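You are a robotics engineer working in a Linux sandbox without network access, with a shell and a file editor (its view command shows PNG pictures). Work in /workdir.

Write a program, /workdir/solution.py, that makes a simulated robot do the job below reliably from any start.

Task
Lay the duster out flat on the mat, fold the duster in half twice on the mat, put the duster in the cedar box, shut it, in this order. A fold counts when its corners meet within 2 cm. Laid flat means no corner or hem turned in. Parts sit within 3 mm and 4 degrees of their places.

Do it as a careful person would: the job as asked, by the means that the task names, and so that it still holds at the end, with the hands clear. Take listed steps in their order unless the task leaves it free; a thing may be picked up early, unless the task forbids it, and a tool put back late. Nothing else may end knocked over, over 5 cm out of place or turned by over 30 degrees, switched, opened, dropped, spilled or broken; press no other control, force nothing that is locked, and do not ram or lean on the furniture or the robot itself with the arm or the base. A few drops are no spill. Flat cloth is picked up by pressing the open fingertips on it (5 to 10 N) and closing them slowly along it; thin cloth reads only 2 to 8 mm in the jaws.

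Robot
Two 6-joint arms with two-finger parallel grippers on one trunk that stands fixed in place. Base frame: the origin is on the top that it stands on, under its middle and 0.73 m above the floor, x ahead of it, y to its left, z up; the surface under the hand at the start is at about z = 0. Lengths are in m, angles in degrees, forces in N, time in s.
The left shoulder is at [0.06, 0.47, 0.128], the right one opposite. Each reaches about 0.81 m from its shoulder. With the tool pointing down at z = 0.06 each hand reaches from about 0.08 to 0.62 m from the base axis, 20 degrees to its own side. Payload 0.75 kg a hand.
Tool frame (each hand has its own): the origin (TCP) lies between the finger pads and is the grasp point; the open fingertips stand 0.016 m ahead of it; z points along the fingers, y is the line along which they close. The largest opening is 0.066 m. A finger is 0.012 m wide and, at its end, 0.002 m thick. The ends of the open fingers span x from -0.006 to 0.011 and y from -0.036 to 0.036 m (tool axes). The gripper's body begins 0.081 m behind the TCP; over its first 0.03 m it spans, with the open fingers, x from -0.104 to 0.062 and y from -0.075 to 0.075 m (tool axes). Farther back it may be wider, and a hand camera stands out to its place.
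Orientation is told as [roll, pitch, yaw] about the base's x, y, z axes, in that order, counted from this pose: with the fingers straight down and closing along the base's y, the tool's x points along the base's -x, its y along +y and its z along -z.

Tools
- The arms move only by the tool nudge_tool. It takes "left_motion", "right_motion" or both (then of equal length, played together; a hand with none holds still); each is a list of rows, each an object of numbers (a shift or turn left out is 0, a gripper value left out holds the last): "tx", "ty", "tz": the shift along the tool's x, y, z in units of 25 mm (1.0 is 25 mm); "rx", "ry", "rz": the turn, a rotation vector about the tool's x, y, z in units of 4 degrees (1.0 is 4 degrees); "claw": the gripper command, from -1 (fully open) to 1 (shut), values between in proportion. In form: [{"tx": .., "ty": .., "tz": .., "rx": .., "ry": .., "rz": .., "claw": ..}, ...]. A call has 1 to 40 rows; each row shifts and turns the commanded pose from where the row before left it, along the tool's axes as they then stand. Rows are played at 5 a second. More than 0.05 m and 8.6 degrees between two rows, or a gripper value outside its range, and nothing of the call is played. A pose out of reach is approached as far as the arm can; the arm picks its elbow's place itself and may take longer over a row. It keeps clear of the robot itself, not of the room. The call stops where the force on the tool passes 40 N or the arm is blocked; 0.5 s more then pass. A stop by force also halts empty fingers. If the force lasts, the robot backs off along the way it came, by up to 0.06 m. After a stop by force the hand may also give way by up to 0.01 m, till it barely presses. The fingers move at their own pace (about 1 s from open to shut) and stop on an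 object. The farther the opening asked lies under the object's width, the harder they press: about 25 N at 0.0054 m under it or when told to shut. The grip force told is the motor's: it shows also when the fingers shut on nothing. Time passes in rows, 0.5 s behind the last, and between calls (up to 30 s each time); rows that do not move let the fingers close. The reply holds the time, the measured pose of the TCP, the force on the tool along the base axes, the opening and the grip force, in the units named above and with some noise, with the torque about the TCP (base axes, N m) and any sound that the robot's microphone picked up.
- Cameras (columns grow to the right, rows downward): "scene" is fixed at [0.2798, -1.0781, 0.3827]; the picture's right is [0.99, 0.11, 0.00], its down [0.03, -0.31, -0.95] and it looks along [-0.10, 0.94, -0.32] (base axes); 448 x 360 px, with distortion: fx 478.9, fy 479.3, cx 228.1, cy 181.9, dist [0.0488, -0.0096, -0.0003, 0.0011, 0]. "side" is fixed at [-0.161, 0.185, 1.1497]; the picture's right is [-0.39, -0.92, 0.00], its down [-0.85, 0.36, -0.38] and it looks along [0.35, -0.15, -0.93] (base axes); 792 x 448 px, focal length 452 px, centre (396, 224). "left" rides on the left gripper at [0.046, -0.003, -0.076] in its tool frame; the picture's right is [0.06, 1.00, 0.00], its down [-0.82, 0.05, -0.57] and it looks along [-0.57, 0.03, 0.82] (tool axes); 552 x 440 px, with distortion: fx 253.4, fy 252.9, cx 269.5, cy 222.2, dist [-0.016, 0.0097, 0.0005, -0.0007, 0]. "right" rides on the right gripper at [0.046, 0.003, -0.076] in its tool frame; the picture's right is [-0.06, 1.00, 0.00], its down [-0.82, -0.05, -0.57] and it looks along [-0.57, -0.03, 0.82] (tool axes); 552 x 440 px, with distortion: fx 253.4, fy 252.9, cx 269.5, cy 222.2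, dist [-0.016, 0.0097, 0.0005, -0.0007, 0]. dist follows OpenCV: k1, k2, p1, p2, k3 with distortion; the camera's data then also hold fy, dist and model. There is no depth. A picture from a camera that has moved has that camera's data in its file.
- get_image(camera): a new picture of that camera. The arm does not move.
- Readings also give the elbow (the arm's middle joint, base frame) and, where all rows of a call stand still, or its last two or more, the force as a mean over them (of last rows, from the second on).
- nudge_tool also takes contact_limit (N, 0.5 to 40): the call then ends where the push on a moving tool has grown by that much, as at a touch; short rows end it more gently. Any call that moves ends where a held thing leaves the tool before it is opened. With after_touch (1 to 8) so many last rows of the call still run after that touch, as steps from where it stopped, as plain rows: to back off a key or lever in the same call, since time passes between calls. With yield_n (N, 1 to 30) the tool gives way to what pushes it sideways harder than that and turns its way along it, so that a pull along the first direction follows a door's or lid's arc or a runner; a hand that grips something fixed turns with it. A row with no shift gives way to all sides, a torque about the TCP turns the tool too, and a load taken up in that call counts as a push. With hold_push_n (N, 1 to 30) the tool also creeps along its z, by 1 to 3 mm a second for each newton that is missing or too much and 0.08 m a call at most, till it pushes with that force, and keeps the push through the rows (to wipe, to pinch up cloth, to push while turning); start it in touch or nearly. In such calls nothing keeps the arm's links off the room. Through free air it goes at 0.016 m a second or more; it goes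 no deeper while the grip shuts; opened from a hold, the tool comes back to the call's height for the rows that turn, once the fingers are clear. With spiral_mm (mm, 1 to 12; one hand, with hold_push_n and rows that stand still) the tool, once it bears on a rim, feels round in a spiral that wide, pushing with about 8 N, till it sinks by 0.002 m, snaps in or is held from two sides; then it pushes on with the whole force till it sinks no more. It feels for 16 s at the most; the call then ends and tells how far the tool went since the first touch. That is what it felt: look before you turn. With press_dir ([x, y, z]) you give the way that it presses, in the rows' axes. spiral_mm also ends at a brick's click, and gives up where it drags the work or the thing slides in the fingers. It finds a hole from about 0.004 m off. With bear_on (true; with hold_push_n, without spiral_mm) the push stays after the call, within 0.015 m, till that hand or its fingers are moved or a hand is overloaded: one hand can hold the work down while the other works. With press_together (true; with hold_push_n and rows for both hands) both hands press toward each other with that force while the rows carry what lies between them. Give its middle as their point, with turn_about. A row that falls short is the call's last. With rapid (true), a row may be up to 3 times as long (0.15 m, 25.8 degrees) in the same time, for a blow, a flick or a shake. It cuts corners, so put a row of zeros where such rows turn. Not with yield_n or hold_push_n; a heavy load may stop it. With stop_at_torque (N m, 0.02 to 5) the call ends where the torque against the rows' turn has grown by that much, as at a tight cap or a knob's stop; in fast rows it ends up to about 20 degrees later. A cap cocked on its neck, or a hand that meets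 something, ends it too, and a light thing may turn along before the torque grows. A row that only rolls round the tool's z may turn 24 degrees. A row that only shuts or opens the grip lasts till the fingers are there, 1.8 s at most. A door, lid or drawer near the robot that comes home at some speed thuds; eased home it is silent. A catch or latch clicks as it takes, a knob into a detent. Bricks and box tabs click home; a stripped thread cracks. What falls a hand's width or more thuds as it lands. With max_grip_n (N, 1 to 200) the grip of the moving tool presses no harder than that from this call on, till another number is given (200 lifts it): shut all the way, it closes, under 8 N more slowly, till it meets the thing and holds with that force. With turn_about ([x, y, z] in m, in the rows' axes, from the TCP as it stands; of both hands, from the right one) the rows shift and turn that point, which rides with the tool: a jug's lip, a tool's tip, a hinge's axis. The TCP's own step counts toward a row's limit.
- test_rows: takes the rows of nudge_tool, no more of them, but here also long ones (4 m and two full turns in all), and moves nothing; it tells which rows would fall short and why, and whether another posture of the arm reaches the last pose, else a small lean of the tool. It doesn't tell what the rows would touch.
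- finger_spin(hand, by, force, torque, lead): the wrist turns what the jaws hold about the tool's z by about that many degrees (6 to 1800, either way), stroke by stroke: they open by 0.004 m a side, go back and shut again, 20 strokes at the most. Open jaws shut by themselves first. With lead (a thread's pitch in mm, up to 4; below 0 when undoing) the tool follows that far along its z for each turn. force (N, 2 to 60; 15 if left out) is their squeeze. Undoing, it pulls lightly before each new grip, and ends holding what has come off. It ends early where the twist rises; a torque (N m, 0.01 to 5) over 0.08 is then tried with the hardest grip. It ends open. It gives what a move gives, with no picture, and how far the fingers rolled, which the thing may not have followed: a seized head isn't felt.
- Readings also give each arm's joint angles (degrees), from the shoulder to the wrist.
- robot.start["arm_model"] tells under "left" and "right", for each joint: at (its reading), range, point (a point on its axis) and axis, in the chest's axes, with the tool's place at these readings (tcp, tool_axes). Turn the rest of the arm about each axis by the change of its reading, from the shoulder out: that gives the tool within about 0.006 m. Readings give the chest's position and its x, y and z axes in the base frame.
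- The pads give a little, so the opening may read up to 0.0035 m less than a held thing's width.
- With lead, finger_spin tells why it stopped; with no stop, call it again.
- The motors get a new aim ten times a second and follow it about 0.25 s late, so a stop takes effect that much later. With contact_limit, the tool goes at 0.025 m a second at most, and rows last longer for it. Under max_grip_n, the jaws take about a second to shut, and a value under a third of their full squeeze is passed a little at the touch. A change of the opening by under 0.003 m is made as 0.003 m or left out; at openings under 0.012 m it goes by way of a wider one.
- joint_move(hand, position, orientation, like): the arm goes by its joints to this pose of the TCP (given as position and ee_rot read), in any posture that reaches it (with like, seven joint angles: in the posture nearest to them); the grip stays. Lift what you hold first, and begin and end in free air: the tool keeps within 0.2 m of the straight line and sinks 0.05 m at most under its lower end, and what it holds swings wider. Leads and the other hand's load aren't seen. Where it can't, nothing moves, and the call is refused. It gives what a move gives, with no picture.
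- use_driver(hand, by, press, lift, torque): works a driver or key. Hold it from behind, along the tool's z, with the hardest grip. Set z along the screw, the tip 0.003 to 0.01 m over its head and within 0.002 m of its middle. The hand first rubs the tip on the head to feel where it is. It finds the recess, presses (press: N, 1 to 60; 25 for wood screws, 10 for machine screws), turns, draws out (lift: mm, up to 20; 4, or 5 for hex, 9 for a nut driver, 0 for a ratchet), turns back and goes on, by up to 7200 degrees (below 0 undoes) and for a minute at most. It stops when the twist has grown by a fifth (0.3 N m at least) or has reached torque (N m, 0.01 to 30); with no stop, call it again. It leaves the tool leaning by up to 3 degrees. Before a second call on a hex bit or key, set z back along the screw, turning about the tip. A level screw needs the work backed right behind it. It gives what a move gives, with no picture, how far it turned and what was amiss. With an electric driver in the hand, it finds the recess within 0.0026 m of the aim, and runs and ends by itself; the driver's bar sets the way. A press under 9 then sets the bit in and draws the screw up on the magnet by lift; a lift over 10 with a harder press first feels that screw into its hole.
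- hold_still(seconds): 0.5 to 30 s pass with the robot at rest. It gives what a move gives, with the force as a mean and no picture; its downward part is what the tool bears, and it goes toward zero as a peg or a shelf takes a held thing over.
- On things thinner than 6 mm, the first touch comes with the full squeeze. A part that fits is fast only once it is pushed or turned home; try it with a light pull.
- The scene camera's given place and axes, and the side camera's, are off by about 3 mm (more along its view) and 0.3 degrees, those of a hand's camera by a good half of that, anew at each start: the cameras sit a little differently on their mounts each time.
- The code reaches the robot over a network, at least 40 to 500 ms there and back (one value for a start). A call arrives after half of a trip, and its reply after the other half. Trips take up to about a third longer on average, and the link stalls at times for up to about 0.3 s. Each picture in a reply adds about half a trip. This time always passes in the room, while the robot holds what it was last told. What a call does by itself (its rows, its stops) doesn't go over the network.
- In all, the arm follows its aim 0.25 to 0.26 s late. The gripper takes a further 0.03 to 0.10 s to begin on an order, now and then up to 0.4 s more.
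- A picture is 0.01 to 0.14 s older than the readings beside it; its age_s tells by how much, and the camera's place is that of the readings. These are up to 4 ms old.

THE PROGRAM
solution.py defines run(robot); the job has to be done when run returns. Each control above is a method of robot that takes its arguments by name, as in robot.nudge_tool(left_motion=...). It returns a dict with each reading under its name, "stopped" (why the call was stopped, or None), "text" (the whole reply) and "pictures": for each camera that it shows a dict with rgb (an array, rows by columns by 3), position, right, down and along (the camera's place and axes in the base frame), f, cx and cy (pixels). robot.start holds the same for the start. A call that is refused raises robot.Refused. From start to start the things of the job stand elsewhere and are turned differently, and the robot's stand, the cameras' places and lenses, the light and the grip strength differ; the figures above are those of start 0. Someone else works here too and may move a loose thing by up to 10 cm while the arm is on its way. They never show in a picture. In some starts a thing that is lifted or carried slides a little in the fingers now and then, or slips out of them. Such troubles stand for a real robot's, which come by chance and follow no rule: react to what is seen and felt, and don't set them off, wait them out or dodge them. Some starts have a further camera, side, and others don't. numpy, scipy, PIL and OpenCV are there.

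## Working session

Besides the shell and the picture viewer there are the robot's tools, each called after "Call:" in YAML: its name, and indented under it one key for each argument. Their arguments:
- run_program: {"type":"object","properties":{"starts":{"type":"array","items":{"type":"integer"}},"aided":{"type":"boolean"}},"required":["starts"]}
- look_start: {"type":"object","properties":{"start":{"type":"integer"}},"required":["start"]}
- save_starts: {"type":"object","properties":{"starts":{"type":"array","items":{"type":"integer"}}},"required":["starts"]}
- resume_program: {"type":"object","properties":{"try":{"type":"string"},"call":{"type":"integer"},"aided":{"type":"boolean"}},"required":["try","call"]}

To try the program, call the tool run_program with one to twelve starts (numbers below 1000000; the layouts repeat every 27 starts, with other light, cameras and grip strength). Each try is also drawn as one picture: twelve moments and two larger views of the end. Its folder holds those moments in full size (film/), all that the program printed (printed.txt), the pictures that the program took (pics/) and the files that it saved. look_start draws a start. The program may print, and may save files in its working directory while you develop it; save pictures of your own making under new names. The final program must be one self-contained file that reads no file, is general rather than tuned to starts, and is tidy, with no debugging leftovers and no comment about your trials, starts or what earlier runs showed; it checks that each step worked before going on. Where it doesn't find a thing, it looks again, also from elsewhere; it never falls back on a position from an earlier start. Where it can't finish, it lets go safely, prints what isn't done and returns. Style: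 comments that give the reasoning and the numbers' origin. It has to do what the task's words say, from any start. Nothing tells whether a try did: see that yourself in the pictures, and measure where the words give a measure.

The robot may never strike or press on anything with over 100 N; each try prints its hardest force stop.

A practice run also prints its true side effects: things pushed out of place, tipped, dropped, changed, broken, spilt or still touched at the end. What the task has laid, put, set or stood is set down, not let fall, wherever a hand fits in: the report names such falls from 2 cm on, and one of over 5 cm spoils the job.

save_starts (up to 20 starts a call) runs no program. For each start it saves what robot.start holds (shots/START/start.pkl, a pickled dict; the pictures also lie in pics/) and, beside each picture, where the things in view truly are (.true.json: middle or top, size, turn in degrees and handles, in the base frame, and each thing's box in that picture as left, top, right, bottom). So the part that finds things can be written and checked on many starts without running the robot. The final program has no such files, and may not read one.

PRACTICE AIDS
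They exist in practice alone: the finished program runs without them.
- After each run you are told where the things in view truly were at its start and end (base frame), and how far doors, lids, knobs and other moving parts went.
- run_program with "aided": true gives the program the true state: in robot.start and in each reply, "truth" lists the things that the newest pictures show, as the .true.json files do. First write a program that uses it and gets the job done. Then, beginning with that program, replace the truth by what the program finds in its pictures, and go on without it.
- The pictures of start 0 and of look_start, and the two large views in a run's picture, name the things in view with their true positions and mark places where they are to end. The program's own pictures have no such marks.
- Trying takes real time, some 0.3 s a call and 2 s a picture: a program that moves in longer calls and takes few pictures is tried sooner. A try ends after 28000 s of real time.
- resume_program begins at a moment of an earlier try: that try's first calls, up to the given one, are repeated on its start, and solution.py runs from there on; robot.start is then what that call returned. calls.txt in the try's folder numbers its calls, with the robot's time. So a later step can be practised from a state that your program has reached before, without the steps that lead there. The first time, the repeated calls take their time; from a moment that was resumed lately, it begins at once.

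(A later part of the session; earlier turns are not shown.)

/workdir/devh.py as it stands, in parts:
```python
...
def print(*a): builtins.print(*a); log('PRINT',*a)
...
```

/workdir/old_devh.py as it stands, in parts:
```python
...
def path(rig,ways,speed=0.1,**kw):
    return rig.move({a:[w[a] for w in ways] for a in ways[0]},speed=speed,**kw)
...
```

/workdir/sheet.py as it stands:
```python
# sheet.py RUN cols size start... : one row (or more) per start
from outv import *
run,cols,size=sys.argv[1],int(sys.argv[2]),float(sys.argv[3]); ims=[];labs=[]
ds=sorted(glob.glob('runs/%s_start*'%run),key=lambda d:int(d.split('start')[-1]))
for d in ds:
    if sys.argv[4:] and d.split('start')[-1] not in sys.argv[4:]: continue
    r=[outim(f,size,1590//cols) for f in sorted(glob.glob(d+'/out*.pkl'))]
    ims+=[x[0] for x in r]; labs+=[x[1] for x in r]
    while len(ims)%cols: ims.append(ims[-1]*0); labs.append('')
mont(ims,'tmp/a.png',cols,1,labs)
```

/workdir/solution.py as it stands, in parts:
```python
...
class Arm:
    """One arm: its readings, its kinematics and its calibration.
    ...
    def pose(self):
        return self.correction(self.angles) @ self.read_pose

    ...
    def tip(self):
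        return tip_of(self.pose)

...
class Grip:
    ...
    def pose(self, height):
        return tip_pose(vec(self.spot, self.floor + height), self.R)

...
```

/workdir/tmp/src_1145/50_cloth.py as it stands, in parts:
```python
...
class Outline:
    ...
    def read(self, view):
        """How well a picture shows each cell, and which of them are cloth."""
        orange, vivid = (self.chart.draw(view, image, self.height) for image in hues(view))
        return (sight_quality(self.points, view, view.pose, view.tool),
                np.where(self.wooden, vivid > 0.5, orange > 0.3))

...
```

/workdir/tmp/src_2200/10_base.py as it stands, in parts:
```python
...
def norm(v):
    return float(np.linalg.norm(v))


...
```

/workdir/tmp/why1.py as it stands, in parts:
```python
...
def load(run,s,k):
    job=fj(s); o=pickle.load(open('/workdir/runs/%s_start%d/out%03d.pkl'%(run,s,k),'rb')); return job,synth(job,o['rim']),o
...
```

```bash
cd /workdir && for s in 73 75 72 76; do echo == $s; grep -hE "^QUAD" runs/097_start$s/log.txt | sed -E 's/true sides/T/; s/t[0-9]+ #[0-9]+ //; s/mid \[[^]]*\] //' | cut -c1-230; done; cat src/70_flat.py
```

```text
== 73
QUAD 1 start open 0.33 sides [143, 203, 132, 205] diag [281, 206] blunt [21, 7, 20, 26] tip [105, 145, 137, 172] stray 31 T [80, 190, 177, 90] diag [235, 118] open 0.32 top 0.052 z[19, 23, 1, 1]
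QUAD 2 corner open 0.48 sides [219, 190, 183, 278] diag [384, 199] blunt [5, 11, 49, 17] tip [123, 168, 125, 129] stray 31 T [105, 263, 210, 128] diag [326, 57] open 0.48 top 0.032 z[1, 1, 1, 1]
QUAD 3 ends open 0.53 sides [155, 339, 142, 378] diag [385, 390] blunt [99, 10, 13, 65] tip [146, 100, 147, 166] stray 69 T [176, 261, 229, 246] diag [374, 70] open 0.53 top 0.026 z[1, 7, 1, 1]
QUAD 4 hem-m open 0.57 sides [186, 346, 163, 298] diag [274, 439] blunt [18, 17, 8, 80] tip [144, 95, 146, 138] stray 47 T [174, 251, 196, 246] diag [379, 75] open 0.56 top 0.026 z[1, 1, 1, 1]
QUAD 5 hem open 0.88 sides [263, 265, 264, 245] diag [371, 361] blunt [33, 34, 8, 26] tip [117, 158, 112, 123] stray 26 T [242, 225, 171, 202] diag [233, 345] open 0.85 top 0.028 z[3, 1, 1, 1]
QUAD 6 hem open 0.73 sides [272, 196, 274, 191] diag [340, 329] blunt [4, 9, 3, 1] tip [119, 151, 105, 93] stray 14 T [130, 273, 187, 226] diag [301, 286] open 0.7 top 0.02 z[1, 18, 1, 1]
QUAD 7 hem open 0.81 sides [233, 240, 236, 272] diag [335, 358] blunt [3, 6, 37, 18] tip [106, 114, 159, 121] stray 28 T [222, 224, 156, 256] diag [306, 301] open 0.78 top 0.023 z[1, 1, 2, 1]
QUAD 8 hem open 0.85 sides [237, 245, 240, 281] diag [340, 369] blunt [10, 6, 30, 3] tip [136, 105, 170, 124] stray 23 T [227, 218, 211, 261] diag [347, 299] open 0.81 top 0.024 z[1, 1, 3, 15]
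QUAD 9 hem open 0.89 sides [271, 232, 264, 245] diag [358, 359] blunt [8, 3, 2, 4] tip [124, 105, 87, 134] stray 7 T [227, 233, 226, 270] diag [348, 328] open 0.85 top 0.03 z[1, 5, 1, 1]
QUAD 10 hem open 0.90 sides [275, 235, 273, 237] diag [366, 357] blunt [5, 3, 2, 3] tip [104, 105, 105, 128] stray 3 T [226, 245, 210, 272] diag [348, 327] open 0.88 top 0.014 z[1, 4, 1, 1]
QUAD 11 hem open 1.00 sides [267, 272, 271, 269] diag [374, 389] blunt [0, 7, 21, 3] tip [103, 116, 141, 93] stray 15 T [251, 250, 266, 271] diag [387, 345] open 0.98 top 0.017 z[5, 1, 1, 1]
QUAD 12 brush open 0.97 sides [264, 269, 267, 260] diag [390, 359] blunt [3, 5, 23, 1] tip [106, 131, 139, 93] stray 15 T [244, 246, 261, 263] diag [364, 353] open 0.94 top 0.017 z[4, 1, 1, 1]
QUAD 13 hem open 1.02 sides [269, 271, 274, 271] diag [386, 381] blunt [1, 6, 22, 1] tip [116, 127, 141, 115] stray 16 T [252, 250, 269, 273] diag [383, 354] open 0.98 top 0.016 z[3, 1, 1, 1]
QUAD 14 brush open 0.98 sides [265, 269, 267, 264] diag [392, 361] blunt [4, 2, 19, 3] tip [105, 124, 147, 99] stray 14 T [247, 249, 265, 267] diag [368, 359] open 0.94 top 0.017 z[3, 1, 1, 1]
QUAD 15 flip open 0.87 sides [231, 272, 230, 272] diag [357, 357] blunt [6, 7, 2, 19] tip [124, 116, 95, 136] stray 15 T [173, 251, 195, 268] diag [331, 304] open 0.84 top 0.017 z[3, 14, 4, 17]
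QUAD 16 hem open 1.01 sides [272, 271, 264, 275] diag [381, 384] blunt [1, 7, 0, 20] tip [105, 115, 102, 130] stray 16 T [240, 257, 274, 275] diag [387, 349] open 0.98 top 0.014 z[1, 1, 2, 14]
QUAD 17 hem open 1.00 sides [268, 274, 259, 272] diag [380, 380] blunt [4, 6, 3, 15] tip [100, 114, 105, 146] stray 10 T [241, 259, 274, 275] diag [383, 357] open 0.97 top 0.02 z[1, 1, 2, 20]
== 75
QUAD 1 start open 0.40 sides [145, 198, 176, 211] diag [250, 269] blunt [57, 10, 19, 9] tip [117, 136, 168, 138] stray 46 T [90, 197, 164, 120] diag [219, 174] open 0.38 top 0.051 z[12, 1, 1, 1]
QUAD 2 corner open 0.40 sides [155, 350, 114, 289] diag [338, 351] blunt [85, 12, 16, 64] tip [166, 118, 95, 172] stray 68 T [159, 204, 184, 250] diag [352, 103] open 0.41 top 0.032 z[2, 2, 1, 1]
QUAD 3 ends open 0.47 sides [218, 359, 176, 215] diag [273, 398] blunt [6, 10, 10, 121] tip [153, 78, 83, 162] stray 83 T [238, 202, 233, 259] diag [358, 41] open 0.46 top 0.028 z[5, 1, 1, 1]
QUAD 4 hem open 0.75 sides [278, 251, 221, 256] diag [342, 367] blunt [4, 10, 47, 1] tip [103, 108, 130, 59] stray 52 T [204, 191, 274, 266] diag [373, 260] open 0.73 top 0.031 z[5, 7, 3, 1]
QUAD 5 hem open 1.00 sides [272, 270, 261, 273] diag [378, 383] blunt [0, 5, 25, 6] tip [105, 126, 145, 102] stray 17 T [242, 245, 271, 270] diag [381, 345] open 0.96 top 0.023 z[3, 4, 23, 1]
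QUAD 6 brush open 0.95 sides [265, 258, 261, 264] diag [386, 354] blunt [5, 3, 13, 1] tip [105, 112, 136, 114] stray 9 T [249, 242, 271, 267] diag [360, 367] open 0.92 top 0.022 z[2, 4, 22, 1]
QUAD 7 hem open 1.02 sides [269, 269, 273, 270] diag [385, 379] blunt [1, 2, 12, 1] tip [119, 115, 156, 105] stray 8 T [260, 256, 272, 277] diag [384, 368] open 0.99 top 0.023 z[2, 5, 23, 1]
QUAD 8 brush open 0.99 sides [268, 268, 267, 266] diag [395, 360] blunt [5, 1, 12, 2] tip [117, 117, 144, 103] stray 8 T [255, 253, 270, 271] diag [370, 372] open 0.95 top 0.023 z[2, 3, 23, 1]
QUAD 9 flip open 0.88 sides [232, 275, 234, 270] diag [353, 364] blunt [3, 3, 1, 19] tip [117, 128, 117, 135] stray 13 T [182, 251, 195, 266] diag [337, 302] open 0.85 top 0.016 z[1, 3, 8, 1]
QUAD 10 hem-x open 0.78 sides [257, 263, 255, 192] diag [361, 319] blunt [8, 17, 12, 9] tip [88, 137, 107, 141] stray 24 T [255, 158, 246, 269] diag [354, 291] open 0.77 top 0.03 z[1, 1, 2, 1]
QUAD 11 hem open 0.98 sides [267, 268, 261, 267] diag [371, 381] blunt [13, 3, 3, 4] tip [132, 103, 114, 112] stray 9 T [254, 251, 268, 269] diag [383, 353] open 0.96 top 0.012 z[1, 1, 1, 1]
QUAD 12 brush open 0.99 sides [265, 269, 264, 270] diag [375, 381] blunt [14, 3, 3, 4] tip [122, 116, 105, 116] stray 10 T [254, 251, 268, 269] diag [383, 353] open 0.96 top 0.012 z[1, 1, 1, 1]
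QUAD 13 hem open 1.03 sides [274, 269, 271, 275] diag [383, 388] blunt [14, 4, 1, 5] tip [132, 126, 105, 104] stray 10 T [260, 258, 271, 276] diag [390, 362] open 1.0 top 0.008 z[1, 1, 1, 1]
QUAD 14 brush open 1.02 sides [271, 271, 271, 273] diag [385, 384] blunt [14, 2, 3, 2] tip [137, 117, 105, 104] stray 10 T [258, 257, 271, 276] diag [388, 361] open 1.0 top 0.008 z[1, 1, 1, 1]
QUAD 15 flip-m open 0.97 sides [278, 268, 251, 265] diag [378, 372] blunt [17, 5, 3, 5] tip [126, 127, 105, 105] stray 11 T [253, 260, 267, 246] diag [372, 353] open 0.93 top 0.016 z[1, 1, 1, 1]
QUAD 16 flip open 0.86 sides [217, 274, 237, 277] diag [361, 352] blunt [13, 1, 24, 1] tip [141, 105, 155, 102] stray 16 T [163, 263, 223, 214] diag [319, 289] open 0.83 top 0.025 z[12, 5, 2, 6]
QUAD 17 hem open 1.03 sides [273, 270, 271, 274] diag [382, 387] blunt [10, 4, 6, 2] tip [148, 105, 103, 105] stray 7 T [265, 265, 268, 262] diag [387, 362] open 1.0 top 0.016 z[15, 5, 16, 1]
== 72
QUAD 1 start open 0.32 sides [153, 158, 156, 219] diag [197, 279] blunt [54, 12, 20, 21] tip [129, 118, 129, 136] stray 44 T [83, 195, 192, 75] diag [242, 109] open 0.31 top 0.045 z[20, 2, 9, 1]
QUAD 2 corner open 0.48 sides [113, 337, 126, 357] diag [346, 386] blunt [42, 32, 25, 28] tip [140, 153, 128, 144] stray 38 T [193, 204, 142, 244] diag [383, 65] open 0.49 top 0.028 z[1, 1, 1, 1]
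QUAD 3 ends open 0.60 sides [266, 402, 175, 164] diag [281, 392] blunt [7, 24, 20, 70] tip [148, 102, 148, 171] stray 58 T [208, 220, 250, 267] diag [392, 85] open 0.6 top 0.022 z[15, 4, 1, 1]
QUAD 4 hem open 0.92 sides [264, 276, 261, 238] diag [367, 366] blunt [13, 8, 11, 9] tip [123, 117, 129, 82] stray 10 T [259, 274, 267, 206] diag [354, 355] open 0.9 top 0.02 z[3, 1, 1, 1]
QUAD 5 hem open 0.98 sides [272, 270, 262, 273] diag [376, 385] blunt [5, 5, 33, 6] tip [115, 138, 125, 113] stray 30 T [251, 210, 273, 269] diag [383, 320] open 0.93 top 0.018 z[3, 1, 1, 1]
QUAD 6 brush open 0.96 sides [268, 247, 259, 278] diag [377, 367] blunt [9, 2, 17, 8] tip [105, 117, 140, 116] stray 12 T [242, 200, 270, 270] diag [366, 323] open 0.91 top 0.013 z[3, 1, 2, 1]
QUAD 7 hem open 1.02 sides [268, 267, 273, 273] diag [387, 377] blunt [2, 3, 7, 2] tip [105, 127, 125, 115] stray 5 T [270, 265, 271, 273] diag [381, 383] open 0.99 top 0.008 z[6, 1, 1, 1]
QUAD 8 hem open 1.01 sides [270, 265, 271, 273] diag [386, 376] blunt [4, 2, 6, 2] tip [116, 117, 115, 114] stray 4 T [270, 265, 271, 273] diag [381, 383] open 0.99 top 0.008 z[6, 1, 1, 1]
QUAD 9 F1 open 0.52 sides [274, 134, 277, 136] diag [305, 308] blunt [4, 6, 9, 6] tip [115, 93, 131, 117] stray 7 T [3, 269, 6, 272] diag [266, 275] open 0.51 top 0.012 z[5, 5, 5, 4] GAPS [3, 269, 7, 272, 266, 275] [[72, -171, 5],
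QUAD 10 F2 open 0.52 sides [271, 133, 278, 136] diag [305, 307] blunt [4, 4, 7, 6] tip [117, 115, 126, 111] stray 5 T [1, 266, 6, 271] diag [265, 272] open 0.51 top 0.011 z[4, 3, 6, 4] GAPS [2, 266, 7, 271, 265, 272] [[69, -169, 5
QUAD 11 F2 open 0.52 sides [272, 133, 282, 136] diag [308, 307] blunt [4, 3, 9, 5] tip [117, 115, 126, 106] stray 6 T [1, 267, 6, 271] diag [265, 272] open 0.51 top 0.011 z[4, 6, 6, 4] GAPS [2, 267, 7, 271, 265, 272] [[65, -166, 5
QUAD 12 F2 open 0.51 sides [270, 132, 279, 136] diag [305, 306] blunt [5, 4, 6, 6] tip [111, 123, 120, 116] stray 4 T [2, 266, 6, 270] diag [265, 272] open 0.51 top 0.011 z[6, 7, 7, 4] GAPS [3, 266, 7, 270, 265, 272] [[63, -163, 6
== 76
QUAD 1 start open 0.32 sides [109, 184, 168, 245] diag [218, 284] blunt [17, 29, 48, 28] tip [150, 133, 169, 106] stray 39 T [88, 208, 216, 73] diag [256, 123] open 0.32 top 0.063 z[14, 1, 34, 2]
QUAD 2 corner open 0.38 sides [50, 299, 215, 369] diag [304, 394] blunt [38, 2, 6, 127] tip [149, 62, 110, 108] stray 68 T [64, 264, 256, 130] diag [327, 89] open 0.38 top 0.043 z[9, 9, 1, 1]
QUAD 3 ends open 0.49 sides [173, 250, 225, 239] diag [334, 293] blunt [1, 89, 2, 5] tip [88, 128, 110, 111] stray 74 T [95, 252, 250, 220] diag [347, 177] open 0.47 top 0.049 z[1, 18, 1, 10]
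QUAD 4 corner open 0.54 sides [231, 281, 162, 214] diag [236, 376] blunt [2, 13, 29, 26] tip [103, 123, 147, 123] stray 30 T [185, 132, 218, 216] diag [59, 318] open 0.52 top 0.046 z[1, 2, 1, 1]
QUAD 5 ends open 0.56 sides [273, 292, 82, 254] diag [238, 366] blunt [6, 21, 6, 8] tip [119, 101, 138, 126] stray 9 T [226, 162, 251, 255] diag [64, 325] open 0.53 top 0.033 z[1, 1, 1, 1]
QUAD 6 hem open 0.96 sides [275, 277, 273, 241] diag [387, 366] blunt [2, 5, 5, 27] tip [93, 95, 93, 93] stray 25 T [182, 259, 276, 275] diag [385, 305] open 0.93 top 0.019 z[1, 1, 3, 1]
QUAD 7 hem open 0.97 sides [276, 280, 262, 242] diag [385, 363] blunt [3, 3, 8, 5] tip [105, 93, 105, 115] stray 12 T [258, 277, 277, 214] diag [340, 381] open 0.94 top 0.026 z[1, 4, 1, 4]
QUAD 8 hem open 1.03 sides [275, 274, 268, 271] diag [386, 383] blunt [4, 5, 7, 1] tip [118, 122, 124, 108] stray 6 T [272, 276, 272, 263] diag [381, 385] open 0.99 top 0.01 z[4, 1, 1, 3]
QUAD 9 hem open 1.03 sides [276, 273, 268, 270] diag [389, 380] blunt [5, 5, 6, 0] tip [118, 116, 111, 96] stray 5 T [272, 276, 272, 263] diag [381, 385] open 0.99 top 0.01 z[4, 1, 1, 3]
QUAD 10 F1 open 0.51 sides [279, 134, 280, 133] diag [309, 311] blunt [8, 15, 11, 4] tip [117, 105, 112, 119] stray 13 T [268, 27, 269, 16] diag [281, 255] open 0.51 top 0.019 z[5, 6, 5, 5] GAPS [268, 27, 269, 16, 281, 255] [[70, 
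# ---------------------------------------------------------------- plans for laying the duster out

# Where two pinches lie close together, the hands get past each other by leaning in opposite ways.
LEAN_PAIRS = ((None, None), ((25,), (-25,)), ((25,), (25,)), ((-25,), (25,)), ((35,), (35,)), ((35,), (-25,)))
MOST_TURN = 115     # of a cloth that hangs from both hands; beyond it the arms would cross


def corner_spot(outline, index, inset, aside=0.0):
    """A spot this far inside a corner of the rim, and the direction that leads in."""
    corner = outline.rim[index]
    near = outline.chart.places[outline.mask]
    inward = unit(near[np.linalg.norm(near - corner, axis=1) < 0.07].mean(0) - corner)
    return corner + inset * inward + aside * across(inward), inward


def one_handed(arm, spot, inward, place, floor=0.0):
    """Plans that hang the cloth from one pinch and draw it across the mat from left to right."""
    start, end = place + vec(0.06, 0.2), place + vec(0.05, -0.08 if side_of(arm) > 0 else -0.21)
    for turn in (wrap(90 - bearing(inward)), 0.0):
        for grip in grips_at(arm, spot, across(inward), floor=floor):
            yield lambda: Lay({arm: grip}, 0.05, 0.35, start, end, turn)


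def lays_by_a_corner(rig, outline, place, skew):
    """One hand hangs the cloth by a corner: the corner across from it then trails."""
    angles = outline.angles(0.07)
    corners = sorted(outline.corners(), key=lambda i: angles[i] + 300 * norm(outline.rim[i] - place))
    for spot, inward in [corner_spot(outline, i, 0.042) for i in corners] + [(outline.middle, vec(0, -1))]:
        for arm in sorted(rig.arms, key=lambda arm: norm(spot - arm.shoulder[:2])):
            yield from one_handed(arm, spot, heading(bearing(inward) + skew), place)


def lays_from_anywhere(rig, outline, place, chance):
    """Where the corners give no hold, any spot well inside the rim will stir the heap."""
    spots = outline.chart.places[outline.depth > min(0.03, 0.8 * outline.depth.max())]
    for spot in chance.choice(spots, 6):
        for arm in sorted(rig.arms, key=lambda arm: norm(spot - arm.shoulder[:2])):
            yield from one_handed(arm, spot, heading(chance.uniform(0, 180)), place)


def two_handed(rig, ends, place, hang, bite, outward=True, trailing=None):
    """Plans for two pinches given as (spot, closing, slide), laid away from the robot or toward it.

    The cloth is to end on the side of the pinches that 'trailing' points to now, or on either.
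    """
    options = [(wrap(90 - bearing(left[0] - right[0])), left, right) for left, right in (ends, ends[::-1])]
    for turn, left, right in sorted(options, key=lambda option: abs(option[0])):
        if abs(turn) > MOST_TURN or (trailing is not None and (heading(bearing(trailing) + turn)[0] < 0) != outward):
            continue
        # Toward the robot the lay ends close to the mast, so the hands lean away from it.
        for short, leans in itertools.product((0.0, 0.015, 0.03), LEAN_PAIRS):
            start, end = (place + vec(x, 0) for x in ((-0.08 + short, 0.2 - short) if outward
                                                      else (0.24, 0.005 - SIDE / 2 + short)))
            ahead = None if trailing is None else 0 if outward else -18
            for grips in itertools.product(*(grips_at(arm, *spot, leans=lean)
                                             for arm, spot, lean in zip(rig.arms, (left, right), leans))):
                yield lambda: Lay(dict(zip(rig.arms, grips)), bite, hang, start, end, turn, ahead)


def lays_by_a_hem(rig, outline, place, first, last, outward, flip, deep):
    """Both hands take a hem by its ends and close along it; with 'flip' they lay it the other side up.

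    Right at the edge a pinch takes all layers.  A deep one, farther in, takes the uppermost alone.
    """
    run = outline.stretch_of_rim(first, last)
    along = unit(run[-1] - run[0])
    bite, insets, ends = 0.036 if deep else 0.044, (0.026, 0.02) if deep else (0.012, 0.016), []
    for points, way in ((run, along), (run[::-1], -along)):
        # Both fingertips have to land on the cloth, also where the corner is pointed.
        for steps, inset in itertools.product(range(20 if deep else 14, 32), insets):
            skew = wrap(bearing(points[steps + 11] - points[steps - 11]) - bearing(way))
            closing = heading(bearing(way) + np.clip(skew, -10, 10))
            spot = points[steps] + inset * across(along)
            if outline.inside([spot + closing * bite / 2, spot - closing * bite / 2]).min() > 0.0055:
                break
        ends.append((spot, closing, way * (not deep)))
    return two_handed(rig, ends, place, 0.245, bite, outward, across(-along if flip else along))


def lays_by_both_ends(rig, outline, place, skew):
    """Both hands take the points farthest apart, which leaves the two other corners hanging.

    One pinch sits beside the line between them, so that those corners do not cover each other.
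    """
    gaps = np.linalg.norm(outline.rim[:, None] - outline.rim, axis=2)
    tips = sorted(np.unravel_index(gaps.argmax(), gaps.shape), key=lambda i: outline.angles(0.05)[i])
    along = unit(outline.rim[tips[1]] - outline.rim[tips[0]])
    narrow = corner_spot(outline, tips[0], 0.04)[0]
    for aside in (0.028, -0.028, 0.018, -0.018, 0.0):
        broad = corner_spot(outline, tips[1], 0.035 + abs(aside), aside)[0]
        if outline.inside([broad + across(along) * side for side in (0.022, -0.022)]).min() > 0.004:
            break
    ends = [(spot, heading(bearing(along) + 90 + skew), (0, 0)) for spot in (narrow, broad)]
    return two_handed(rig, ends, place, 0.225, 0.05)


def wipes(rig, strokes, plan=Wipe):
    """Plans for two strokes given as (spot, shift); if it can, the left hand takes the one nearer to it."""
    def ways(arm, spot, shift, closing):
        farthest = max((spot, spot + shift), key=lambda place: norm(place - arm.shoulder[:2]))
        return [(arm, (Grip(spot, grip.R), shift)) for grip in grips_at(arm, farthest, closing)]

    pair = sorted(strokes, key=lambda stroke: norm(stroke[0] - rig.left.shoulder[:2]))
    for order, closing in itertools.product((pair, pair[::-1]), (vec(0, 1), vec(1, 1), vec(1, -1), vec(1, 0))):
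        for both in itertools.product(*(ways(arm, *stroke, closing) for arm, stroke in zip(rig.arms, order))):
            yield lambda: plan(dict(both))


def slides(rig, quad, shift):
    """Both hands draw the open cloth along by the side that leads, which also smooths it."""
    lead = np.argmax((quad.corners + np.roll(quad.corners, -1, 0)) @ shift)
    first, last = quad.corners[lead], quad.corners[(lead + 1) % 4]
    along = unit(last - first)
    shift = shift + 0.007 * unit(shift)     # the soft joints give that much before the cloth moves
    # They part by what ripples have taken from that side's length.
    apart = along * max(0.0, SIDE - norm(last - first)) / 2
    return wipes(rig, [(first + 0.04 * along + 0.035 * across(along), shift - apart),
                       (last - 0.04 * along + 0.035 * across(along), shift + apart)])


def brushes(rig, quad, index):
    """A corner that has curled over onto the cloth stays so when the cloth hangs: it is brushed outward."""
    corner = quad.corners[index]
    inward = unit(quad.middle - corner)
    way = 0.025 + 2 * quad.blunt[index]
    for far, aside in ((0.26, 0), (0.19, 0.1), (0.19, -0.1)):
        yield from wipes(rig, [(corner + way * inward, -way * inward),
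                               (corner + far * inward + aside * across(inward), vec(0, 0))], Brush)
```

```bash
cd /workdir && python3 sheet.py 097 9 0.42 73 75
```

```text
(no output)
```

View /workdir/tmp/a.png

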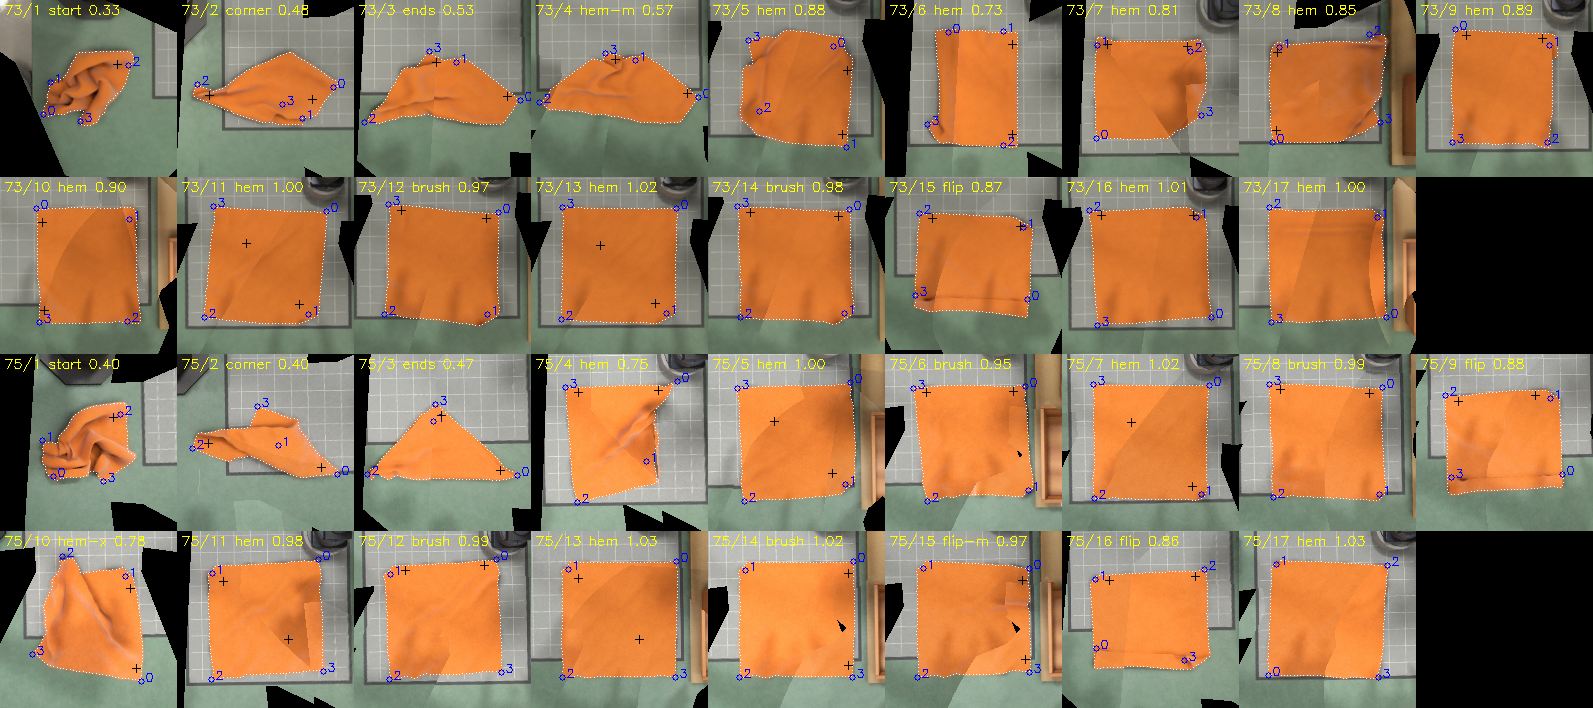

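```bash
cd /workdir && cat > tmp/curl.py <<'E'
import sys,glob,pickle,numpy as np
# per own corner: how far it is short of the ideal square (fit from the other three) and its height
for run in sys.argv[1:]:
  for d in sorted(glob.glob('/workdir/runs/%s_start*'%run),key=lambda d:int(d.split('start')[-1])):
    out=[]; prev=None
    for f in sorted(glob.glob(d+'/out*.pkl')):
        o=pickle.load(open(f,'rb')); c=o['truth']
        if c is None: continue
        if o['tag'] in('F1','F2','box'):
            g=[round(1000*np.linalg.norm(c[i]-c[j])) for i,j in ((0,1),(1,2),(2,3),(3,0),(0,2),(1,3))]
            out.append('%s%s'%(o['tag'],sorted(g)[:2] if o['tag']=='F1' else max(g))); continue
        if prev is not None and np.abs(prev-c).max()<1e-3: continue
        prev=c
        if o['open']<0.93: out.append(o['tag']); continue
        q=o['quad']; k=np.linalg.norm(c[:,None,:2]-q,axis=2).argmin(1); short=np.linalg.norm(c[:,:2]-q[k],axis=1)
        e1,e2=c[1]-c[0],c[3]-c[0]; face='+' if np.cross(e1,e2)[2]>0 else '-'
        out.append(o['tag']+face+'('+' '.join('%d:%d^%d'%(i,short[i]*1000,c[i,2]*1000) for i in range(4) if short[i]>0.011 or c[i,2]>0.007)+')')
    print(d.split('/')[-1],' '.join(out),'\n')
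E
python3 tmp/curl.py 091 095 097
```

```text
091_start48 start corner ends-m ends hem hem-x corner ends-m ends-m corner corner ends-m corner ends corner-m 

091_start49 start corner ends hem hem-(2:1^9) F1[8, 30] F223 F223 corner ends-m ends corner ends corner ends corner ends corner 

091_start50 start corner ends hem ends corner ends hem hem hem+() F1[11, 22] F226 box30 

091_start51 start corner ends hem-() F1[5, 11] F213 box11 box11 fetch corner ends corner ends-m ends corner ends hem hem hem 

091_start52 start corner ends hem+() F1[5, 14] F215 box18 

091_start53 start corner ends hem-(1:25^1) brush-(1:24^1) hem-(0:27^1 1:25^1) brush-(0:15^1 1:23^1) flip hem+(1:6^12) F1[8, 15] F215 box14 

091_start54 start corner ends corner ends hem-(1:11^13 2:3^12) brush-(1:13^13 2:7^12) hem-m-(1:12^13 2:4^11) hem-(1:22^10 2:6^12) brush-(1:0^11 2:2^12) slide-(1:3^11 2:4^12) hem-(1:11^7 2:9^9) brush-(1:5^9 2:11^8) hem-(1:4^10) F1[9, 10] F218 box15 

091_start55 start corner ends corner-m corner-m corner corner corner ends corner ends hem hem hem+(1:46^1) brush+(1:47^1) 

091_start56 start corner ends hem-(2:4^8 3:33^1) brush-(3:34^1) hem-(3:24^1) flip hem hem+(3:18^20) brush+(3:9^20) F1[4, 16] F220 box17 

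091_start57 start corner ends hem hem-(0:1^8) slide-() F1[13, 13] F270 F270 corner ends corner ends hem-m hem hem-(1:78^6 3:33^22) brush-(1:79^6 3:24^25) hem-x 

091_start58 start corner ends hem-() F1[3, 7] F229 box28 box28 box28 box28 corner corner ends hem hem-() slide-() F1[2, 8] F29 box10 

091_start59 start corner ends hem-(2:1^13) F1[11, 11] F215 box15 box15 fetch corner ends corner ends corner ends hem hem+(1:13^16) brush+(1:2^11) brush+(1:2^11) 

095_start60 start corner ends hem-m hem-m corner ends hem hem-m hem-m corner ends-m ends-m corner ends hem-(0:2^8 1:5^13) F1[7, 14] F223 box20 

095_start61 start corner ends hem-(0:17^1 1:22^1) brush-(1:22^1) hem hem brush-(0:2^8 1:85^5 3:15^5) brush-(1:88^9) flip hem+(0:6^10 1:20^2 3:8^11) brush+(1:31^4 3:7^10) hem+(1:9^13) brush+(1:6^13) slide+(1:7^15) F1[11, 18] F216 box18 

095_start62 start corner ends hem ends hem hem+() hem+() slide+() F1[4, 5] F232 

095_start63 start corner ends hem-(2:4^9) F1[7, 13] F234 

095_start64 start corner ends hem-(3:45^1) brush-(3:44^1) hem-(3:28^1) brush-(3:26^1) flip hem-m hem hem+(2:1^10 3:23^11) hem+(3:19^13) brush+(3:10^11) hem+(3:15^20) brush+(3:6^18) flip 

095_start65 start corner ends hem hem+(3:5^12) F1[8, 26] F231 

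095_start66 start corner ends hem+(0:11^1) brush+(0:11^1) hem+() brush+() flip hem-(1:16^27 3:11^2) hem hem-m hem-(1:18^17 3:4^8) hem-(1:18^21) brush-(1:17^20) flip hem+(1:13^1) 

095_start67 start corner ends hem+() hem+(3:94^1) hem+(1:23^1) brush+(1:25^1) flip hem-(1:8^12 2:8^8) slide-(1:8^12 2:6^8) brush-(1:8^12 2:4^8) F1[6, 19] F227 

095_start68 start corner ends hem-m corner ends hem hem+(2:40^1 3:17^4) hem+(3:15^22) brush+(3:11^19) hem+(3:4^9) slide+(3:3^9) F1[4, 14] F215 

095_start69 start corner ends hem ends hem hem+(1:40^1) hem hem brush brush+(1:3^10) hem+(1:8^10) slide+(1:6^10) F1[11, 20] F233 box37 

095_start70 start corner ends hem-m hem-m corner corner corner corner ends corner ends hem hem hem-(1:27^1) brush-(1:24^1) hem-(1:27^1 3:19^1) 

095_start71 start corner ends hem-(0:22^1 1:25^3 2:5^9) brush-(2:0^11) hem-(3:48^1) brush-(3:62^1) flip hem+() slide+() F1[4, 7] F218 box17 

097_start72 start corner ends hem hem-(1:62^1) brush-(1:52^2) hem-() F1[3, 7] F2272 F2272 F2272 

097_start73 start corner ends hem-m hem hem hem hem hem hem hem-(1:33^1) brush-(1:38^1) hem-(1:33^1) brush-(1:32^1) flip hem+(1:34^14) hem+(1:21^20) 

097_start74 start corner ends hem-() F1[6, 10] F29 box21 

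097_start75 start corner ends hem hem-(1:34^23) brush-(1:16^22 2:12^4) hem-(1:18^23) brush-(1:20^23) flip hem-x hem+(1:21^1) hem+(1:22^1) flip-m+(1:24^1) flip hem-(1:14^15 3:6^16) 

097_start76 start corner ends corner ends hem-(1:68^1) hem-(0:28^4) hem-() F1[16, 27] 

097_start77 start corner ends hem-(0:34^1) hem-() slide-() F1[3, 8] F214 box14 

097_start78 start corner ends hem-() F1[7, 14] F2272 

097_start79 start corner ends hem-() F1[7, 9] F219 

097_start80 start corner ends hem-() F1[2, 7] F216 box15 box20 box48 

097_start81 start corner ends hem-() F1[8, 11] F212 box15 

097_start82 start corner ends hem-(2:2^13) F1[8, 9] F220 

097_start83 start corner ends hem-x ends hem+() F1[7, 7] F229 box31 
```

```bash
cd /workdir && cat > tmp/z.py <<'E'
import pickle,cv2,numpy as np,sys
sys.path.insert(0,'/workdir')
exec(open('/workdir/solution.py').read().split('import os, pickle')[0])
tiles=[]
for n in (33,36,38):
    d=pickle.load(open('runs/097_start72/look%03d.pkl'%n,'rb')); im=cv2.imdecode(d['pic']['rgb'],1)
    tiles.append(cv2.resize(im[140:300,260:420],(520,520),interpolation=cv2.INTER_CUBIC)[...,::-1])
cv2.imwrite('tmp/a.png',np.hstack(tiles))
import glob
for f in sorted(glob.glob('runs/09[57]_start*/look*.pkl')):
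    d=pickle.load(open(f,'rb'))
    if d['tag'] in('scooped','pinched'):
        st=dict(d['read']); st['arm_model']=d['model']
        a=Arm('left',st); a.errors=d['errors']['left']
        if a.tip[2]<0.015 or d['tag']=='pinched': print(f[5:],d['tag'],np.round(a.tip*1000,1),'roll',np.degrees(np.arcsin(a.pose[2,1])).round(2),np.degrees(a.errors[:6]).round(1),a.width)
E
python3 tmp/z.py; grep -h PINCHED runs/097*/log.txt | cut -c1-120
```

```text
095_start60/look050.pkl pinched [209.2 -24.8   3.7] roll 0.18 [-0.1  0.1  0.3 -2.1  0.1  0.1] 0.0025
095_start61/look051.pkl pinched [224.4 -32.5   2.7] roll 0.16 [-0.1  0.2  0.2  1.7  0.  -1.4] 0.0025
095_start62/look040.pkl pinched [213.5 -35.1   1.4] roll -0.04 [-0.4 -0.  -0.1  1.7 -1.2 -1.3] 0.0026
095_start63/look024.pkl pinched [201.7 -42.8   3.4] roll 0.16 [-0.7  0.   0.   4.1 -2.3 -8.2] 0.0023
095_start65/look027.pkl pinched [199.9 -39.9   3.4] roll 0.05 [ 0.1 -0.   0.3  0.8  0.8  2. ] 0.0032
095_start67/look048.pkl pinched [210.1 -28.2   3.7] roll -0.08 [ 0.4  0.2 -0.   0.4 -1.2 -1. ] 0.0032
095_start68/look043.pkl pinched [214.9  26.6   3.8] roll 0.11 [ 0.2 -0.1 -0.1  0.2 -0.8 -2.7] 0.0023
095_start69/look043.pkl pinched [204.5  28.2   3.7] roll 0.05 [0.  0.  0.1 0.7 2.8 0.9] 0.0023
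095_start71/look039.pkl pinched [213.4 -26.7   3.1] roll 0.07 [-0.4 -0.3  0.1  0.6  1.3 -1.2] 0.0023
097_start72/look029.pkl pinched [213.2 -27.4   3.8] roll 0.24 [ 0.6  0.1  0.2 -1.1 -0.1 -2.3] 0.0027
097_start72/look033.pkl scooped [313.6 -75.4   6.9] roll -0.41 [ 0.6  0.1  0.2 -1.1 -0.1 -2.3] 0.0
097_start72/look036.pkl scooped [316.5 -88.4   6.9] roll -0.49 [ 0.6  0.1  0.2 -1.1 -0.1 -2.3] 0.0
097_start72/look038.pkl scooped [ 322.  -105.1    6.9] roll -0.51 [ 0.6  0.1  0.2 -1.1 -0.1 -2.3] 0.0
097_start74/look026.pkl pinched [198.9 -41.6   4.3] roll -0.06 [-0.1 -0.2  0.2  0.7  2.1 -2. ] 0.0024
097_start76/look033.pkl pinched [210.4 -27.5   2.7] roll 0.12 [ 0.8  0.1  0.  -2.3  0.2  2. ] 0.0024
097_start77/look029.pkl pinched [194.4  26.7   4.9] roll 0.27 [-0.6  0.1  0.3  2.4 -0.1 -1.9] 0.0023
097_start78/look026.pkl pinched [212.8 -38.1   2.9] roll -0.12 [ 0.7  0.3  0.5 -3.1  1.2  1.2] 0.0024
097_start79/look026.pkl pinched [205.6 -38.1   3.8] roll -0.03 [0.1 0.1 0.1 0.8 1.2 1. ] 0.0022
097_start80/look024.pkl pinched [211.9 -46.1   4.6] roll 0.04 [-0.9 -0.1  0.3  3.7  1.2 -2.1] 0.0025
097_start81/look025.pkl pinched [206.6 -37.5   4.6] roll 0.26 [ 0.1  0.  -0.2 -0.5  1.7  1.5] 0.0023
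097_start82/look025.pkl pinched [208.5 -29.9   3.5] roll 0.18 [-0.1  0.1 -0.  -0.1 -0.1  4.4] 0.0023
097_start83/look027.pkl pinched [216.7 -24.9   3.1] roll 0.01 [ 0.3  0.4  0.1 -1.3 -2.  -1.8] 0.003
PINCHED [([-16, -36, 38], 0.2), ([1, 8, 19], -0.2)] [(0.0027, 9.9), (0.0027, 5.4)] spots [[215, -24], [202, -248]] corne
PINCHED [([20, -26, 43], -0.1), ([24, 30, 31], -0.3)] [(0.0024, 22.9), (0.0024, 22.9)] spots [[197, -39], [195, -265]] c
PINCHED [([22, -45, 27], 0.1), ([20, 23, 21], -0.2)] [(0.0024, 29.6), (0.0024, 30.0)] spots [[208, -23], [202, -251]] co
PINCHED [([15, -27, 49], 0.3), ([6, 29, 34], -0.3)] [(0.0023, 24.7), (0.0026, 24.9)] spots [[193, 29], [208, -198]] corn
PINCHED [([14, -32, 29], -0.1), ([17, 35, 43], -0.1)] [(0.0024, 26.5), (0.0024, 32.4)] spots [[211, -35], [207, -263]] c
PINCHED [([15, -13, 38], -0.0), ([13, 21, 24], -0.6)] [(0.0022, 34.1), (0.0024, 33.1)] spots [[204, -37], [199, -264]] c
PINCHED [([20, -16, 46], 0.0), ([20, 11, 17], -0.3)] [(0.0025, 31.0), (0.0025, 31.0)] spots [[210, -45], [187, -271]] co
PINCHED [([28, -24, 46], 0.3), ([24, 30, 32], -0.3)] [(0.0023, 29.3), (0.0023, 29.5)] spots [[204, -35], [198, -262]] co
PINCHED [([18, -11, 35], 0.2), ([25, 15, 23], -0.2)] [(0.0023, 33.4), (0.0023, 33.5)] spots [[207, -29], [204, -255]] co
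PINCHED [([16, -15, 31], 0.0), ([19, 18, 23], -0.3)] [(0.003, 3.3), (0.0036, 5.3)] spots [[215, -23], [207, -249]] corne
```

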